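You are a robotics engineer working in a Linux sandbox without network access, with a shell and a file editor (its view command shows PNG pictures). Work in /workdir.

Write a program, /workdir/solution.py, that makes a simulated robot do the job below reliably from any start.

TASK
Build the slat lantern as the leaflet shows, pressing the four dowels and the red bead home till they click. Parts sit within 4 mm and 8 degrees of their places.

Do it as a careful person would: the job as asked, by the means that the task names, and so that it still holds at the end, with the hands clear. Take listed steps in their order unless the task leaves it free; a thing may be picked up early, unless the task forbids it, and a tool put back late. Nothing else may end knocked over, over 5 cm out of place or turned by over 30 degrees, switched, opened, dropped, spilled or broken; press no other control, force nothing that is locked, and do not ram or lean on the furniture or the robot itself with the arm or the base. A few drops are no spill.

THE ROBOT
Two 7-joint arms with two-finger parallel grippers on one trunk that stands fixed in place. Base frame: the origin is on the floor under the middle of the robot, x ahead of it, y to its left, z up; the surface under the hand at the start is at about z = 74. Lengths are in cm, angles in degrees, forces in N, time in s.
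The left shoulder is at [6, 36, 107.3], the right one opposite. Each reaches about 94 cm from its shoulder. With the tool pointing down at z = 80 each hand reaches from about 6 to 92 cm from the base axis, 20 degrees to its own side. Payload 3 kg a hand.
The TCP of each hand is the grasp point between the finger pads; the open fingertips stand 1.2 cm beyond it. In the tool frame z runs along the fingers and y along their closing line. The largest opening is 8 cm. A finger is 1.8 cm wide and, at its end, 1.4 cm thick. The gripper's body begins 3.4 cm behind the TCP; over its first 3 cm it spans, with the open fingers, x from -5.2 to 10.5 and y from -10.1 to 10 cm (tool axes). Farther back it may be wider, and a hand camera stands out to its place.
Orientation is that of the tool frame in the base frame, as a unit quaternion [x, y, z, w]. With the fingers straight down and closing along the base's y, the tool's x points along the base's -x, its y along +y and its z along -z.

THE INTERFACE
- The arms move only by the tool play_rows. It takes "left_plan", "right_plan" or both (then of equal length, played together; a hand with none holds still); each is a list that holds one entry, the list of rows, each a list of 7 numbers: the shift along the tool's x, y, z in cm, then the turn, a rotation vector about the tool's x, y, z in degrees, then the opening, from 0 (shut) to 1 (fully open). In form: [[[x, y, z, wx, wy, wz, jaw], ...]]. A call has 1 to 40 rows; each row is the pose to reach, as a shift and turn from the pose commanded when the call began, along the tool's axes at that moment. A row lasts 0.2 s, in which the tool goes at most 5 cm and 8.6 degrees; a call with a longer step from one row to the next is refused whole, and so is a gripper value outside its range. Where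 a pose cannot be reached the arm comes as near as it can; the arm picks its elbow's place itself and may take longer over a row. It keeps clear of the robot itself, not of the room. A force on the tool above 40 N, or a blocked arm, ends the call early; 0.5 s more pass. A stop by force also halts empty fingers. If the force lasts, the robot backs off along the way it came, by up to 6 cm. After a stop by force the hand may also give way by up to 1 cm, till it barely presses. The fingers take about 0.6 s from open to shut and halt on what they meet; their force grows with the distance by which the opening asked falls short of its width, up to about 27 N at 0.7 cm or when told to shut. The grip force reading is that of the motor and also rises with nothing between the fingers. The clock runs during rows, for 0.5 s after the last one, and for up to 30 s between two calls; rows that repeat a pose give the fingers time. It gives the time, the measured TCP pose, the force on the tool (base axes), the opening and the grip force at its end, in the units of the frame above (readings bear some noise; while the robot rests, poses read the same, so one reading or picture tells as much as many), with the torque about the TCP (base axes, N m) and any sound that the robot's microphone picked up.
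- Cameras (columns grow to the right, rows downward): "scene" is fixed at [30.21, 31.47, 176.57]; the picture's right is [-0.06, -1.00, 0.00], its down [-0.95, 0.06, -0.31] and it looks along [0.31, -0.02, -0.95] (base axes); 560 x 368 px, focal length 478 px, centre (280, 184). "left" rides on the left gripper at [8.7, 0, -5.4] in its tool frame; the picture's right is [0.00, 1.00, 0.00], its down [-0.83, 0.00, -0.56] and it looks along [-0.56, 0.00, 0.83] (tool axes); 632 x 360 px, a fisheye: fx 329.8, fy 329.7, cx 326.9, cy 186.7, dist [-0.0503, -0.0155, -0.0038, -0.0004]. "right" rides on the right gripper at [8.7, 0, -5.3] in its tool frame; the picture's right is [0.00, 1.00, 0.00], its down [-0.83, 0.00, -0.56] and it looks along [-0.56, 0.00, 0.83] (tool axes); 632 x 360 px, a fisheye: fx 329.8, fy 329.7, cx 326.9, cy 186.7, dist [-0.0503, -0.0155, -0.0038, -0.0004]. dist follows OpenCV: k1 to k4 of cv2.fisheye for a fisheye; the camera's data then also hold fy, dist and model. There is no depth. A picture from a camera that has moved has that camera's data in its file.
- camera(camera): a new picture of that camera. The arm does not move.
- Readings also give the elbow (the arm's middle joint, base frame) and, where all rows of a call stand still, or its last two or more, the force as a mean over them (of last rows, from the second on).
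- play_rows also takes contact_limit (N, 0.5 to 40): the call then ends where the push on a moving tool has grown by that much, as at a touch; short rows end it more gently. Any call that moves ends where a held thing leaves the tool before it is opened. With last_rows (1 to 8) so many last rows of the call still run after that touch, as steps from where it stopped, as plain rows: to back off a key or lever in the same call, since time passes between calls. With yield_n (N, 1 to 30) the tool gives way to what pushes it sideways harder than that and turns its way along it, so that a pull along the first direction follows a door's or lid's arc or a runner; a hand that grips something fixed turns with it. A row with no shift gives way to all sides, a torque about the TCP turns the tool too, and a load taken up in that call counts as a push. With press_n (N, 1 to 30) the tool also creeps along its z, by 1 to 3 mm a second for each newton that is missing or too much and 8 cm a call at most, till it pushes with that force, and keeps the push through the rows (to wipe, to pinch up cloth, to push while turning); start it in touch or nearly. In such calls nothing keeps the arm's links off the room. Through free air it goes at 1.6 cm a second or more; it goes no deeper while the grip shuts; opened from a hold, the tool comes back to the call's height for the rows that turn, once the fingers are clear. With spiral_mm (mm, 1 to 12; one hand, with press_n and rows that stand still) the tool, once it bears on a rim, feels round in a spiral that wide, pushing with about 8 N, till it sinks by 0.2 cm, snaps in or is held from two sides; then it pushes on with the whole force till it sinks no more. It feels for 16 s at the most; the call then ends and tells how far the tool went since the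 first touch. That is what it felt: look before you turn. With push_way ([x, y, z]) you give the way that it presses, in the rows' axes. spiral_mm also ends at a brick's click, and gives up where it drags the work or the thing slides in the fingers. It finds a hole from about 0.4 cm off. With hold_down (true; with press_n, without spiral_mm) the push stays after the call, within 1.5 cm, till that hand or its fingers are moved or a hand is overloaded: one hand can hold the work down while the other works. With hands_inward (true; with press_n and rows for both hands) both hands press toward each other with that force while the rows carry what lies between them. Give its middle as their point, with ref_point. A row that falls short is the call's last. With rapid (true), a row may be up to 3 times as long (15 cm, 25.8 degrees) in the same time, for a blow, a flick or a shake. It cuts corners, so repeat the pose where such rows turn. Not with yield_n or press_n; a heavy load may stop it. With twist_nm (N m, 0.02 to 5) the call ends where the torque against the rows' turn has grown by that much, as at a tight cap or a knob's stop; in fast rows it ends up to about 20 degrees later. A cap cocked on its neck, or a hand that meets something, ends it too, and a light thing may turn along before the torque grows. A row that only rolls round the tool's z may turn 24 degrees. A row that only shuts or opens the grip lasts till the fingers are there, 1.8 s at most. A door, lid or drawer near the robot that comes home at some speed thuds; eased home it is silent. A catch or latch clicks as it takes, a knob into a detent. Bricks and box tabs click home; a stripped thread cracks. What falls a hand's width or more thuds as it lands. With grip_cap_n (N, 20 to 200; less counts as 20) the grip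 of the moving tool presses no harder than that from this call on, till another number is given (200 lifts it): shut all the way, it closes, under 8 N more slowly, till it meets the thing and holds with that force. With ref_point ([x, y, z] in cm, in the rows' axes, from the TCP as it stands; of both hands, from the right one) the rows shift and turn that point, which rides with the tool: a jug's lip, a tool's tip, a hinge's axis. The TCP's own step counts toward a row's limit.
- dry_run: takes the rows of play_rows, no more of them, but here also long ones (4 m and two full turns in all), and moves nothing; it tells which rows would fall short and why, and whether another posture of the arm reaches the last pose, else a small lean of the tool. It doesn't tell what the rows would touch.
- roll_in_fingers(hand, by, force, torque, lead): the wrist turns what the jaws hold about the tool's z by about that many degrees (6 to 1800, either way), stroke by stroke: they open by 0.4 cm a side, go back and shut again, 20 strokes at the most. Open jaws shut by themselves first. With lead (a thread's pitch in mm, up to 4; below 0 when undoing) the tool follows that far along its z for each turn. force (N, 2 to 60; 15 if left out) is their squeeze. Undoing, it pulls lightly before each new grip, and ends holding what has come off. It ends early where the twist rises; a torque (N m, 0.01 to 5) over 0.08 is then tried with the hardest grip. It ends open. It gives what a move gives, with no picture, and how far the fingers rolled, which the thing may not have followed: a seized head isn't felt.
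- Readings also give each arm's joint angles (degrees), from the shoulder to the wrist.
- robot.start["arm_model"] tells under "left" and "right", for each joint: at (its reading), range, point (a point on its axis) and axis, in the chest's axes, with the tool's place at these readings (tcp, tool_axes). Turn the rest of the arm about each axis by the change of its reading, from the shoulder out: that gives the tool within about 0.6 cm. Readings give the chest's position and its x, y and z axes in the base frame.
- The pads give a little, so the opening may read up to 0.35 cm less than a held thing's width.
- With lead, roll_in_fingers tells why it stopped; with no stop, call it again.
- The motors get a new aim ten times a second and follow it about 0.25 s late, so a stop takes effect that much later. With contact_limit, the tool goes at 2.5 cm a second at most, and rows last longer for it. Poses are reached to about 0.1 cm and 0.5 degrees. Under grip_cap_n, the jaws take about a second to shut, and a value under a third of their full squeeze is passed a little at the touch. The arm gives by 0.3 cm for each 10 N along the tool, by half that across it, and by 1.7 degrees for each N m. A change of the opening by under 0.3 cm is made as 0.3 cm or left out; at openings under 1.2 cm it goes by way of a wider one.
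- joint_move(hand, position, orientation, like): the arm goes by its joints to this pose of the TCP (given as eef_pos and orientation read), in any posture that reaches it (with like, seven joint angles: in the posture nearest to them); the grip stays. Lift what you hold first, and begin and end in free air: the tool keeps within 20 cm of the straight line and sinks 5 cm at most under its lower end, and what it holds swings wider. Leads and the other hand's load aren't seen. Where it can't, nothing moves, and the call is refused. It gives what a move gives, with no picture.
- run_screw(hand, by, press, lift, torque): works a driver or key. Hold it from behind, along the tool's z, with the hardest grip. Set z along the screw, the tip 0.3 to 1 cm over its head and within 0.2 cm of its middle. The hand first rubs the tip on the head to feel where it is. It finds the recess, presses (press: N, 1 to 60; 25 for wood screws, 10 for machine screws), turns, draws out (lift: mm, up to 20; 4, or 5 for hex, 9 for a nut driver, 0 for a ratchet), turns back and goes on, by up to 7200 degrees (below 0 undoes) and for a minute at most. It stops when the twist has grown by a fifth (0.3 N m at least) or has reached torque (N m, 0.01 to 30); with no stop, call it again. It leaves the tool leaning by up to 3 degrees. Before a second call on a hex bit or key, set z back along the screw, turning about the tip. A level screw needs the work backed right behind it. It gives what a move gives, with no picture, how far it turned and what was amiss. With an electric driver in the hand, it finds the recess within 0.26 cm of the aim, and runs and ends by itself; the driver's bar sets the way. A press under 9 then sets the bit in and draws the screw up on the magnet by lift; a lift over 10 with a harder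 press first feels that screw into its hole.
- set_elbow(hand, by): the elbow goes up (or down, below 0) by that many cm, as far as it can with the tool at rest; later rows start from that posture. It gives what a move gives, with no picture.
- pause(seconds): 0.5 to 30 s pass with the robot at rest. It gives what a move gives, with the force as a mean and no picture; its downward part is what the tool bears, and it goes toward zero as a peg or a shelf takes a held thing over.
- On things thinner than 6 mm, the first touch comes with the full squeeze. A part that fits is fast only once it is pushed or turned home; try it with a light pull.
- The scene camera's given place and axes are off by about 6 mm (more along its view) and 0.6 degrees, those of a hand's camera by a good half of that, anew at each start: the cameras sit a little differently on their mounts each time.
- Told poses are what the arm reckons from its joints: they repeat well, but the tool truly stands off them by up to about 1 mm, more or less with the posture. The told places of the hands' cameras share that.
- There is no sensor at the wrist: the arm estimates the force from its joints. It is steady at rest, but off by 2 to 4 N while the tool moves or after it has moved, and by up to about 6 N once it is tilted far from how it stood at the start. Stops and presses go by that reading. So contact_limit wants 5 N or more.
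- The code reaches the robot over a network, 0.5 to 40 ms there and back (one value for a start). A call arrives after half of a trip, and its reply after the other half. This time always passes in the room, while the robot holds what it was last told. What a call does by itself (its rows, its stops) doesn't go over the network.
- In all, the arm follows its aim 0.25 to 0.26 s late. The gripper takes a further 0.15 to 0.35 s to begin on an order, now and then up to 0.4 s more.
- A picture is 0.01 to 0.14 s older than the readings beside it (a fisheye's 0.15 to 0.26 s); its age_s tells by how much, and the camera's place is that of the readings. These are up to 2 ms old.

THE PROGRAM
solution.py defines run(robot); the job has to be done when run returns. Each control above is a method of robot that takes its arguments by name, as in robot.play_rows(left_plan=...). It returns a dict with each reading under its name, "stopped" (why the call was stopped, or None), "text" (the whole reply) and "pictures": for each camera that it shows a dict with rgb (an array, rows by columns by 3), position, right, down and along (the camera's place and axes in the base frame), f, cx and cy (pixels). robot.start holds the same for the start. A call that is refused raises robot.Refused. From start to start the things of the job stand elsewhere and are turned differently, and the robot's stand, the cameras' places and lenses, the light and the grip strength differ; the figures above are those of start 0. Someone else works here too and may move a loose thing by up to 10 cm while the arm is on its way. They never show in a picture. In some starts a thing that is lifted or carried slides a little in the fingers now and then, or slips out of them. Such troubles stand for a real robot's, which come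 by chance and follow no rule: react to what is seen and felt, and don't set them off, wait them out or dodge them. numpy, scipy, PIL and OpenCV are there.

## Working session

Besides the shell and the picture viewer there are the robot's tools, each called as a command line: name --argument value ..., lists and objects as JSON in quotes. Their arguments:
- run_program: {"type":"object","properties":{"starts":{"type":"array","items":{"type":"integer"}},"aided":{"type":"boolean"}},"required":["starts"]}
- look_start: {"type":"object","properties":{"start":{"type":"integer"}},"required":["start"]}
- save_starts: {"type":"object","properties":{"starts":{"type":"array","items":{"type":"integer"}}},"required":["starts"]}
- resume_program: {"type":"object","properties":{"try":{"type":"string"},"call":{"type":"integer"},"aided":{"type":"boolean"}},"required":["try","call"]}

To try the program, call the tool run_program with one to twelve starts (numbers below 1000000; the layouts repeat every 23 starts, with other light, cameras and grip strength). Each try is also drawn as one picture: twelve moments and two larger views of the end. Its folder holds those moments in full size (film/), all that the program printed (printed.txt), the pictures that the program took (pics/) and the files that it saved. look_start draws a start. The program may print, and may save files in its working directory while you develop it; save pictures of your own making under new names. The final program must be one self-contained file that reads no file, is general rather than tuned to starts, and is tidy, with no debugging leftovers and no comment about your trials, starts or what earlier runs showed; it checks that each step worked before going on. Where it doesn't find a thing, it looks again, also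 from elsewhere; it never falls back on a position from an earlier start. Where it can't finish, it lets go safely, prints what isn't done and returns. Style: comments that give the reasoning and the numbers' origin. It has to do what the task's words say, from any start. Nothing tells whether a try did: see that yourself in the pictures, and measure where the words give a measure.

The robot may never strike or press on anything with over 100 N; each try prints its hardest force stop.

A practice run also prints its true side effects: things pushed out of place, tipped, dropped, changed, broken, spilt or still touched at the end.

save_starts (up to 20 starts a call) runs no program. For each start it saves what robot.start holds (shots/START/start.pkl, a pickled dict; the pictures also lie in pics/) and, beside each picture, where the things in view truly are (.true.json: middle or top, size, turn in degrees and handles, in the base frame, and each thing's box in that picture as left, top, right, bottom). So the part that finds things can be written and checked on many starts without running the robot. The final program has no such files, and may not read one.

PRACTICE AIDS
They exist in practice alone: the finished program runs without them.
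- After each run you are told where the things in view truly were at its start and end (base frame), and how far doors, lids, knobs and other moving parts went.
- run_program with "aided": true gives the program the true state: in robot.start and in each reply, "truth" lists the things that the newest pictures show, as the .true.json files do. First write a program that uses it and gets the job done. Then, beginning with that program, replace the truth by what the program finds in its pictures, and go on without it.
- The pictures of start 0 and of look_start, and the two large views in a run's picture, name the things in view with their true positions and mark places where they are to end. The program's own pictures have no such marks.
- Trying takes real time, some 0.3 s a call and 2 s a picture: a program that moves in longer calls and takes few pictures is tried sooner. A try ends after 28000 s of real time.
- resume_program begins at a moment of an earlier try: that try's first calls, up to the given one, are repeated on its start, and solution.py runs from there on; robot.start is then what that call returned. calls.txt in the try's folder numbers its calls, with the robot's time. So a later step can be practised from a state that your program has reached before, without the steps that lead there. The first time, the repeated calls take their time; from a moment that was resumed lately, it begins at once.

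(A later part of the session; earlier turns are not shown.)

```bash
cd /workdir && ls dev dev/parts && wc -l dev/parts/*.py
```

```text
dev:
base.py
build.sh
cal
cam.py
data.py
exp
fallen.py
lib.py
mont.py
moved.py
mvload.py
mvrun.py
mvwhy.py
parts
parts_v1
parts_v2
parts_v3
parts_v4
parts_v5
parts_v6
plan_all.sh
plan_test.py
rep.py
resume.sh
stuck.py
sub.py
survey_test.py
top.py
tr.sh
trace.py
why.py
x_drop.py

dev/parts:
10_head.py
20_shapes.py
30_vision.py
40_arms.py
50_finding.py
60_bench.py
70_grips.py
75_plan.py
80_hands.py
85_seating.py
90_job.py
   146 dev/parts/10_head.py
   281 dev/parts/20_shapes.py
   260 dev/parts/30_vision.py
   238 dev/parts/40_arms.py
   321 dev/parts/50_finding.py
   391 dev/parts/60_bench.py
   208 dev/parts/70_grips.py
   275 dev/parts/75_plan.py
   157 dev/parts/80_hands.py
   216 dev/parts/85_seating.py
   140 dev/parts/90_job.py
  2633 total
```

```bash
cd /workdir && cat dev/parts/10_head.py dev/parts/20_shapes.py
```

```text
"""Builds the slat lantern of the leaflet.

The order is the leaflet's: tea light, shade, four dowels, five crosswise pairs of slats (red,
orange, yellow, green, blue), roof, bead. The left hand builds; the right hand fetches what lies
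beyond the left one's reach and lends its camera for a second view.

Every part has a model of its shape. The models are fitted to the edges in the hands' pictures,
which gives the places of the parts on the table, in the fingers and on the lantern, and also the
small errors of the cameras' mounts. The same models, with those of the arms and the room, tell
which grips and ways are free.

Lengths are in cm, angles in degrees, forces in N; places are in the robot's base frame.
"""
import copy
import itertools
import re
from collections import Counter, namedtuple
from functools import cached_property, lru_cache

import cv2
import numpy as np
from scipy import ndimage
from scipy.spatial.transform import Rotation

# ---------------------------------------------------------------------------------------------
# Measures. The table's height is given; the parts were measured in calibrated close-ups.
# ---------------------------------------------------------------------------------------------
TABLE = 74.0
BASE_SIDE, BASE_HIGH = 12.8, 2.4
RING_RADIUS, RING_HIGH = 2.5, 0.55
HOLE = 4.3  # the holes of base, slats and roof lie this far from the middle, along each side
SLAT_LONG, SLAT_WIDE, SLAT_HIGH = 11.2, 1.8, 1.5
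DOWEL_RADIUS, DOWEL_LONG = 0.4, 10.2
DOWEL_SUNK = 1.45  # how deep a dowel that is home stands in the base
RACK_LONG, RACK_WIDE, RACK_HIGH = 15.2, 2.9, 2.35
RACK_PITCH, RACK_FLOOR = 4.0, 0.4
LIGHT_RADIUS, LIGHT_HIGH, FLAME_RADIUS, FLAME_TOP = 1.88, 1.8, 0.35, 3.5
SHADE_RADIUS, SHADE_HIGH = 2.9, 6.6
ROOF_SIDE, ROOF_HIGH = 11.2, 0.4
KNOB_RADIUS, KNOB_TOP, PIN_RADIUS, PIN_TOP = 1.2, 2.6, 0.25, 3.6
BEAD_RADIUS, BEAD_HIGH = 1.0, 2.1
LAYERS = ("red", "orange", "yellow", "green", "blue")

UP = np.array([0.0, 0.0, 1.0])
DOWN = np.diag([-1.0, 1.0, -1.0])  # the tool with its fingers down, its camera toward the robot


class Trouble(Exception):
    """A step that has not worked."""


def turn(axis, degrees):
    """The rotation matrix about "x", "y" or "z"."""
    c, s = np.cos(np.radians(degrees)), np.sin(np.radians(degrees))
    return np.array({"x": [[1, 0, 0], [0, c, -s], [0, s, c]],
                     "y": [[c, 0, s], [0, 1, 0], [-s, 0, c]],
                     "z": [[c, -s, 0], [s, c, 0], [0, 0, 1]]}[axis])


def from_vector(degrees):
    return cv2.Rodrigues(np.radians(np.asarray(degrees, float)))[0]


def to_vector(rot):
    return Rotation.from_matrix(rot).as_rotvec(degrees=True)


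def norm(v):
    return np.sqrt(np.einsum("...i,...i", v, v))


def cross(a, b):
    return a[..., [1, 2, 0]] * b[..., [2, 0, 1]] - a[..., [2, 0, 1]] * b[..., [1, 2, 0]]


def unit(v):
    return v / (norm(v)[..., None] + 1e-12)


def wrap(degrees, period=360.0):
    return (degrees + period / 2) % period - period / 2


def heading(v):
    return np.degrees(np.arctan2(v[1], v[0]))


def angle_between(a, b):
    return np.degrees(np.arccos(np.clip(np.dot(unit(a), unit(b)), -1, 1)))


class Pose:
    """A place and an orientation. a @ b is the pose b, given in the frame of a."""

    def __init__(self, pos=(0, 0, 0), rot=np.eye(3)):
        self.pos, self.rot = np.array(pos, float), np.array(rot, float)

    def __matmul__(self, other):
        return Pose(self.pos + self.rot @ other.pos, self.rot @ other.rot)

    def inverse(self):
        return Pose(-self.rot.T @ self.pos, self.rot.T)

    def outward(self, points):
        return np.asarray(points, float) @ self.rot.T + self.pos

    def inward(self, points):
        return (np.asarray(points, float) - self.pos) @ self.rot

    def shifted(self, by):
        return Pose(self.pos + by, self.rot)

    def lifted(self, by):
        return self.shifted(UP * by)

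    def close_to(self, other):
        return norm(self.pos - other.pos) < 0.4 and norm(to_vector(self.rot.T @ other.rot)) < 2

    @property
    def yaw(self):
        return heading(self.rot[:, 0])

    @property
    def tilt(self):
        return angle_between(self.rot[:, 2], UP)


def standing(x, y, yaw=0.0, z=TABLE):
    return Pose([x, y, z], turn("z", yaw))


def tool(pos, yaw=0.0, pitch=0.0):
    """A pose of the tool. A pitch about its closing line lowers the camera and tilts its view up."""
    return Pose(pos, turn("z", yaw) @ turn("y", -pitch) @ DOWN)


def frame(pos, z, x):
    """The pose with this z axis whose x axis lies toward x."""
    z = unit(z)
    x = unit(x - z * np.dot(x, z))
    return Pose(pos, np.array([x, cross(z, x), z]).T)


def swing(a, b):
    """The shortest turn, as a rotation vector, that takes the direction a to the direction b."""
    return unit(cross(a, b)) * angle_between(a, b)
# ---------------------------------------------------------------------------------------------
# Shapes: every thing is a few convex solids
# ---------------------------------------------------------------------------------------------
def box_corners(low, high):
    return np.array(list(itertools.product(*zip(low, high))), float)


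class Box:
    """A block between two corners. With a colour, its outline is looked for in pictures."""

    def __init__(self, low, high, colour=None):
        self.low, self.high = np.array(low, float), np.array(high, float)
        self.colour = colour
        self.corners = box_corners(low, high)

    def distance(self, points):
        over = np.maximum(self.low - points, points - self.high)
        return norm(np.maximum(over, 0)) + np.minimum(over.max(-1), 0)

    def crossing(self, eye, ways):
        """The stretch, as shares of each way from the eye, that lies within the solid."""
        ways = np.where(np.abs(ways) < 1e-9, 1e-9, ways)
        a, b = (self.low - eye) / ways, (self.high - eye) / ways
        return np.minimum(a, b).max(-1), np.maximum(a, b).min(-1)

    def ticks(self):
        """Marks along each axis, 0.5 cm apart, or wider on a large solid."""
        step = max(0.5, norm(self.high - self.low) / 22)
        return [np.linspace(a, b, int(np.ceil((b - a) / step)) + 1)
                for a, b in zip(self.low, self.high)]

    @cached_property
    def skin(self):
        points = np.stack(np.meshgrid(*self.ticks()), -1).reshape(-1, 3)
        return points[self.distance(points) > -1e-6]


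class Round(Box):
    """A convex body turned about z, from (height, radius) pairs; for distances, a cylinder."""

    def __init__(self, profile, colour=None):
        heights, radii = np.array(profile, float).T
        self.colour, self.radius = colour, radii.max()
        self.low = np.array([-self.radius, -self.radius, heights.min()])
        self.high = np.array([self.radius, self.radius, heights.max()])
        self.corners = np.vstack([circle(r, 48) + UP * z for z, r in profile])

    def distance(self, points):
        over = np.stack([norm(points[..., :2]) - self.radius,
                         np.maximum(self.low[2] - points[..., 2], points[..., 2] - self.high[2])], -1)
        return norm(np.maximum(over, 0)) + np.minimum(over.max(-1), 0)

    def crossing(self, eye, ways):
        enter, leave = Box.crossing(self, eye, ways)
        a, b = (ways[:, :2] ** 2).sum(1) + 1e-12, ways[:, :2] @ eye[:2]
        square = b * b - a * (eye[:2] @ eye[:2] - self.radius ** 2)
        root = np.sqrt(np.maximum(square, 0))
        return np.maximum(enter, (-b - root) / a), np.minimum(leave, (-b + root) / a)

    @cached_property
    def skin(self):
        across, _, heights = self.ticks()
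        return np.vstack([circle(self.radius, 3 * len(across)) + UP * z for z in heights])


def circle(radius, count):
    a = np.arange(count) * 2 * np.pi / count
    return np.stack([radius * np.cos(a), radius * np.sin(a), 0 * a], 1)


def block(long, wide, high, colour=None):
    return Box([-long / 2, -wide / 2, 0], [long / 2, wide / 2, high], colour)


def post(radius, low, high, colour=None):
    return Round([(low, radius), (high, radius)], colour)


# The solids of each kind of thing, about the middle of its foot. Dowel and bead have eased ends.
BEAD_FOOT = [(0, 0.58), (0.05, 0.79), (0.2, 0.94), (0.4, BEAD_RADIUS)]
SOLIDS = {
    "base": [block(BASE_SIDE, BASE_SIDE, BASE_HIGH, "brown"),
             post(RING_RADIUS, BASE_HIGH, BASE_HIGH + RING_HIGH)],
    "tea light": [post(LIGHT_RADIUS, 0, LIGHT_HIGH, "white"),
                  post(LIGHT_RADIUS, LIGHT_HIGH - 0.01, LIGHT_HIGH, "white"),
                  post(FLAME_RADIUS, LIGHT_HIGH, FLAME_TOP)],
    "shade": [post(SHADE_RADIUS, 0, SHADE_HIGH, "tint")],
    "rack": [block(RACK_LONG, RACK_WIDE, RACK_HIGH, "wood")],
    "dowel": [Round([(0, 0.3), (0.1, DOWEL_RADIUS), (DOWEL_LONG - 0.1, DOWEL_RADIUS),
                     (DOWEL_LONG, 0.3)], "wood")],
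    "roof": [block(ROOF_SIDE, ROOF_SIDE, ROOF_HIGH, "wood"),
             post(KNOB_RADIUS, ROOF_HIGH, KNOB_TOP), post(PIN_RADIUS, KNOB_TOP, PIN_TOP)],
    "bead": [Round(BEAD_FOOT + [(1.65, BEAD_RADIUS), (1.87, 0.93), (2.03, 0.72), (BEAD_HIGH, 0.45)], "red")],
    "hole": [post(0.41, -0.19, -0.18, "black")],  # in the base, under its chamfer
    **{colour + " slat": [block(SLAT_LONG, SLAT_WIDE, SLAT_HIGH, colour)] for colour in LAYERS},
}


class Thing:
    """A part or a piece of the room, where it is believed to be."""

    def __init__(self, name, pose, solids=None):
        self.name, self.pose = name, pose
        self.solids = SOLIDS[name] if solids is None else solids
        self.low = np.min([s.low for s in self.solids], 0)
        self.high = np.max([s.high for s in self.solids], 0)
        self.bounds = np.vstack([box_corners(s.low, s.high) for s in self.solids])
        self.centre, self.kind = (self.low + self.high) / 2, name.split()[-1]

    @property
    def is_round(self):
        return isinstance(self.solids[0], Round)

    @property
    def rests(self):
        """Whether it rests squarely on the table, whichever side is up."""
        return np.abs(self.pose.rot[2]).max() > 0.9999 and abs(self.lowest - TABLE) < 0.05

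    @property
    def stands(self):
        return self.rests and self.pose.tilt < 1

    @property
    def lowest(self):
        return self.pose.outward(self.bounds)[:, 2].min()

    def at(self, pose):
        twin = copy.copy(self)
        twin.pose = pose
        return twin

    @property
    def middle(self):
        return self.pose.outward(self.centre)

    def turned(self, rot):
        """The thing, turned in its own axes about its middle."""
        return self.at(self.pose @ Pose(self.centre, rot) @ Pose(-self.centre))

    def laid(self, point, rot):
        """The thing on the table, in an orientation, with its middle over a point."""
        twin = self.at(Pose(point, rot) @ Pose(-self.centre))
        return twin.at(twin.pose.lifted(TABLE - twin.lowest))

    def corners(self):
        return self.pose.outward(np.vstack([s.corners for s in self.solids]))

    def skin(self):
        """Points on the surface."""
        return self.pose.outward(np.vstack([s.skin for s in self.solids]))

    def distance(self, points):
        own = self.pose.inward(points)
        return np.min([s.distance(own) for s in self.solids], 0)

    def hides(self, eye, points, depth=0.25):
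        """Which points lie at least depth behind the thing's surface, seen from the eye."""
        eye, hidden = self.pose.inward(eye), np.zeros(len(points), bool)
        ways = self.pose.inward(points) - eye
        for solid in self.solids:
            enter, leave = solid.crossing(eye, ways)
            hidden |= (np.minimum(leave, 1) - np.maximum(enter, 0)) * norm(ways) > depth
        return hidden


# How a thing can rest: as it should, and the ways in which it may have fallen.
UPRIGHT, ON_END, ON_SIDE = np.eye(3), turn("y", -90), turn("x", 90)
OVER = turn("x", 180)
TIPPED = turn("x", 22)  # let go like this, bead and tea light fall onto their feet; they topple from 37 on
REVERSIBLE = ("slat", "dowel", "bead", "shade")  # these are the same either way up


def turns_of(thing):
    """The turns about its axis that leave a thing looking the same."""
    step = 15 if thing.is_round else 90 if thing.kind in ("roof", "base") else 180
    return [Pose(rot=turn("z", yaw)) for yaw in range(0, 360, step)]


class Seated(Thing):
    """A part that sits on another thing, at a place in that one's frame, and moves with it."""

    def __init__(self, name, holder, place):
        self.holder, self.home = holder, True  # a push fit is not home till it has clicked
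        super().__init__(name, holder.pose @ place)

    @property
    def pose(self):
        return self.holder.pose @ self.place

    @pose.setter
    def pose(self, pose):
        self.place = self.holder.pose.inverse() @ pose


# The hand in the tool frame, from the given measures and from its outline as the other hand's
# camera sees it: body, the small box on its back, camera, camera's stalk, wrist, wrist's knob.
TIP = 1.2  # the fingertips stand this far beyond the TCP
HAND = Thing("hand", Pose(), [
    Box([-2.1, -10.15, -12.5], [2.1, 10.1, -3.4]), Box([-5.3, -1.8, -8.2], [-2, 1.8, -4.4]),
    Box([7.2, -1.7, -8.4], [11.1, 1.7, -4.9]), Box([2, -0.7, -10], [7.5, 0.7, -7]),
    post(4.5, -29, -9.5), Box([-3, 0, -15.5], [3, 9.2, -11])])


@lru_cache(maxsize=256)
def fingers(width, fat=0.0):
    """Both fingers at an opening: the pad's end, the slanting part and the thick root."""
    solids = []
    for half, inner, outer, back, front in ((0.9, 0.0, 1.4, -1.0, TIP), (1.0, 0.5, 2.1, -1.8, -0.9),
                                            (1.1, 0.7, 2.7, -3.5, -1.6)):
        for side in (1, -1):
            ys = sorted((side * (width / 2 + inner - fat), side * (width / 2 + outer + fat)))
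            solids.append(Box([-half - fat, ys[0], back], [half + fat, ys[1], front + fat]))
    return Thing("fingers", Pose(), solids)


LEAFLET_WIDE, LEAFLET_HIGH, LEAFLET_LEAN = 42.6, 30.3, 27.0  # an A3 board on a folded stand
TABLE_DEEP = 50.0
OWN_WIDE = 74.1  # farther than this from the table's left edge lies another kit, which is left alone
WALL_GAP = 3.15  # between the table's left edge and the wall


def leaflet(foot):
    half = LEAFLET_WIDE / 2
    return Thing("leaflet", foot @ Pose(rot=turn("y", LEAFLET_LEAN)),
                 [Box([0, -half, 0], [2, half, LEAFLET_HIGH])])


class Room:
    """All that is not a part, from the table's near left corner and the middle of the leaflet's foot."""

    def __init__(self, corner, foot):
        def piece(name, origin, low, high):
            return Thing(name, origin, [Box(low, high)])

        self.corner, self.foot, self.leaflet = corner, foot, leaflet(foot)
        half = LEAFLET_WIDE / 2
        self.table = piece("table", corner, [-0.5, -200, -10], [100, 0.5, 0])
        self.furniture = [
            self.table, self.leaflet, leaflet(corner @ Pose([31.2, -102.5, 0])),
            piece("stand", foot, [1, -half, 0], [19, half, 2]),
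            piece("stand", foot, [6, -half, 0], [19, half, 11]),
            piece("stand", foot, [12, -half, 0], [19, half, 22]),
            piece("wall", corner, [-120, WALL_GAP, -80], [100, 50, 150]),
            piece("wall", corner, [TABLE_DEEP + 1, -200, -80], [100, 50, 150]),
            piece("door frame", corner, [-2.2, WALL_GAP - 1.8, -80], [3.5, WALL_GAP, 150]),
            piece("door handle", corner, [-22, WALL_GAP - 7, 25.5], [-7, WALL_GAP, 30]),
            piece("other kit", corner, [4, -79, 0], [15.5, -OWN_WIDE, 3.3]),
            piece("other kit", corner, [18.5, -79, 0], [28.7, -OWN_WIDE, 5]),
            piece("other kit", corner, [2.5, -92, 0], [31, -82, 5]),
            piece("other kit", corner, [2.5, -140, 0], [31, -92, 10])]

    def on_table(self, points, inset=0.0):
        """Which points lie over the part of the table that belongs to this job."""
        own, behind = self.corner.inward(points), self.foot.inward(points)
        return ((own[..., 0] > inset) & (own[..., 0] < TABLE_DEEP - inset)
                & (own[..., 1] < -inset) & (own[..., 1] > inset - OWN_WIDE)
                & ((behind[..., 0] < -inset) | (np.abs(behind[..., 1]) > LEAFLET_WIDE / 2 + inset)))


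class Space:
    """What a hand has to keep clear of: loose things as points, large ones as solids."""

    def __init__(self, loose, large):
        self.things = [*loose, *large]
        self.skins = [t.skin() for t in loose]
        self.axes = np.array([t.pose.rot for t in self.things])
        shifts = np.array([t.pose.pos @ t.pose.rot for t in self.things])
        self.low, self.high = shifts + [t.low for t in self.things], shifts + [t.high for t in self.things]

    def touched(self, body, margin):
        """The things that a body comes nearer to than margin."""
        spread = body.pose.outward(body.bounds) @ self.axes
        near = ((spread.min(1) < self.high + margin) & (spread.max(1) > self.low - margin)).all(1)
        found = set()
        for i in np.flatnonzero(near):
            solid, points = (body, self.skins[i]) if i < len(self.skins) else (self.things[i], body.skin())
            own = solid.pose.inward(points)
            points = points[((own > solid.low - margin) & (own < solid.high + margin)).all(1)]
            if len(points) and solid.distance(points).min() < margin:
                found.add(self.things[i])
        return found
```

```bash
cd /workdir && cat dev/parts/90_job.py
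```

```text
# ---------------------------------------------------------------------------------------------
# The job
# ---------------------------------------------------------------------------------------------
STEPS = ("tea light", "shade", "dowel", *(colour + " slat" for colour in LAYERS), "roof", "bead")
MOST_MOVES, MOST_TROUBLES = 120, 8


class Builder(Fitter):
    """Works through the leaflet, and takes stock anew whenever something has gone amiss."""

    def open_steps(self):
        done = [t for t in self.seated if is_built_in(t) and t.home]
        return [name for name in STEPS if places(name, done)]

    def next_option(self, name):
        """The next move toward putting in a part of this name."""
        parts = [t for t in self.things if t.name == name and not is_built_in(t)]
        if not parts:
            raise Trouble(f"no {name} is to be found")
        # What has fallen is seen to first, for it may lie on the lantern. What the lantern would hem
        # in is taken away while there is still room over the base. The farthest dowel takes the
        # most slanting grip, which suits the farthest hole.
        firsts = [([t], t.name == name) for t in self.loose
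                  if not t.stands and (t.name == name or t.kind in ("dowel", "slat"))]
        if name == "shade":
            firsts.append(([t for t in self.loose if self.hemmed_in(t)], False))
        if name == "dowel":
            firsts.append(([max(parts, key=lambda t: norm(t.pose.pos - self.left.shoulder))], True))
        moves = (self.first_move(*first, awkward) for first in [*firsts, (parts, True)] for awkward in (False, True))
        options = itertools.chain(moves, (self.detour(t) for t in parts))
        for option in filter(None, options):
            return option
        self.failed.clear()
        raise Trouble(f"there is no way to get at the {name}")

    def advance(self, name):
        """Makes one move toward putting in a part of this name."""
        keep(self)  # DEV
        for part in self.on(self.base):
            if not part.home:
                return self.press_home(part)
        for arm in (self.left, self.right):
            if arm.load:
                return self.seat(arm) if arm.load.name == name else self.set_aside(arm)
        _, arm, thing, action, grip, goal, _ = self.next_option(name)
        trace("=====", name, ":", action, thing.name, arm.side, thing.pose.pos, grip.pitch, grip.offset, grip.opening, goal)  # DEV
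        self.park(self.other(arm))
        if action == "push":
            self.push(arm, thing, grip, *goal)
        elif action == "shift":
            self.pick(arm, thing, grip, goal.lifted(2))
            self.set_aside(arm, goal)
        else:
            self.pick(arm, thing, grip, (self.base.pose @ goal).lifted(aim_height(name) - goal.pos[2]))
            self.seat(arm)

    def set_aside(self, arm, goal=None):
        """Puts a load down: at a goal, or back where it came from, or else on a free spot; at worst
        just as it hangs from an upright hand."""
        load, source = arm.carried(), arm.source
        first = [goal] if goal else [source.pose] if source.stands or isinstance(source, Seated) else []
        rests = [rest for rest, _ in rests_for(load)] + [DOWN @ arm.load.pose.rot]
        spot = self.free_spot(arm, arm.load, itertools.chain(first, *(self.spots(load, r) for r in rests)))
        if spot is None:
            raise Trouble(f"there is no room to put the {load.name} down")
        in_rack = isinstance(source, Seated) and norm(spot.pos - source.pose.pos) < 0.1
        thing = source if in_rack else Thing(load.name, spot)
        thing.pose = spot
        self.park(self.other(arm))
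        self.put_down(arm, thing)

    def free_hands(self):
        """Opens the fingers that have lost their load, and puts down what is still held, if it can."""
        for arm in (self.left, self.right):
            try:
                if arm.load and holds(arm, arm.load):
                    self.set_aside(arm)
            except Trouble as trouble:
                print(trouble)
                trace("TROUBLE too", trouble)  # DEV
            if arm.load and not holds(arm, arm.load):
                self.let_go(arm, 4)

    def recover(self):
        """Frees the hands, takes stock and seeks what is missing."""
        self.free_hands()
        views = self.resurvey()
        # The part that was to go in next may have fallen into its place.
        name = self.open_steps()[0]
        for place in places(name, self.on(self.base)) if self.named("base") else ():
            part = Seated(name, self.base, place)
            part.home = part.kind not in PRESSED
            if name in self.missing() and self.sits_right(part, best_views(part, views, [self.room.leaflet], 3)):
                self.seated.append(part)
        for name in self.missing():
            if name in self.missing():  # the dowels are found with their rack
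                self.seek(name, views)

    def build(self):
        """Goes on till all is done, or till too much has gone amiss over one part."""
        troubles, amiss = Counter(), False
        for _ in range(MOST_MOVES):
            try:
                if amiss and self.open_steps():
                    self.recover()
                amiss = False
                if not self.open_steps():
                    return
                self.advance(self.open_steps()[0])
            except Trouble as trouble:
                print(trouble)
                trace("TROUBLE", trouble)  # DEV
                amiss, stage = True, sum(map(is_built_in, self.seated))
                troubles[stage] += 1
                if troubles[stage] > MOST_TROUBLES:
                    return

    def finish(self):
        """Empties the hands and takes them away. A load that has no place is let go where it touches down."""
        self.free_hands()
        for arm in (self.left, self.right):
            if arm.load:
                self.lower(arm, arm.pose.lifted(TABLE - arm.carried().lowest))
                self.let_go(arm)
        for arm in (self.left, self.right):
            self.park(arm)


def run(robot):
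    robot = Spy(robot)  # DEV
    builder = Builder(robot)
    builder.survey = lambda survey=builder.survey: resumed(builder) or survey()  # DEV
    try:
        builder.survey()
        builder.build()
        builder.finish()
    except Trouble as trouble:
        print(trouble)
    undone = builder.open_steps()
    print("Not done: " + ", ".join(undone) if undone else "The lantern is built.")
```

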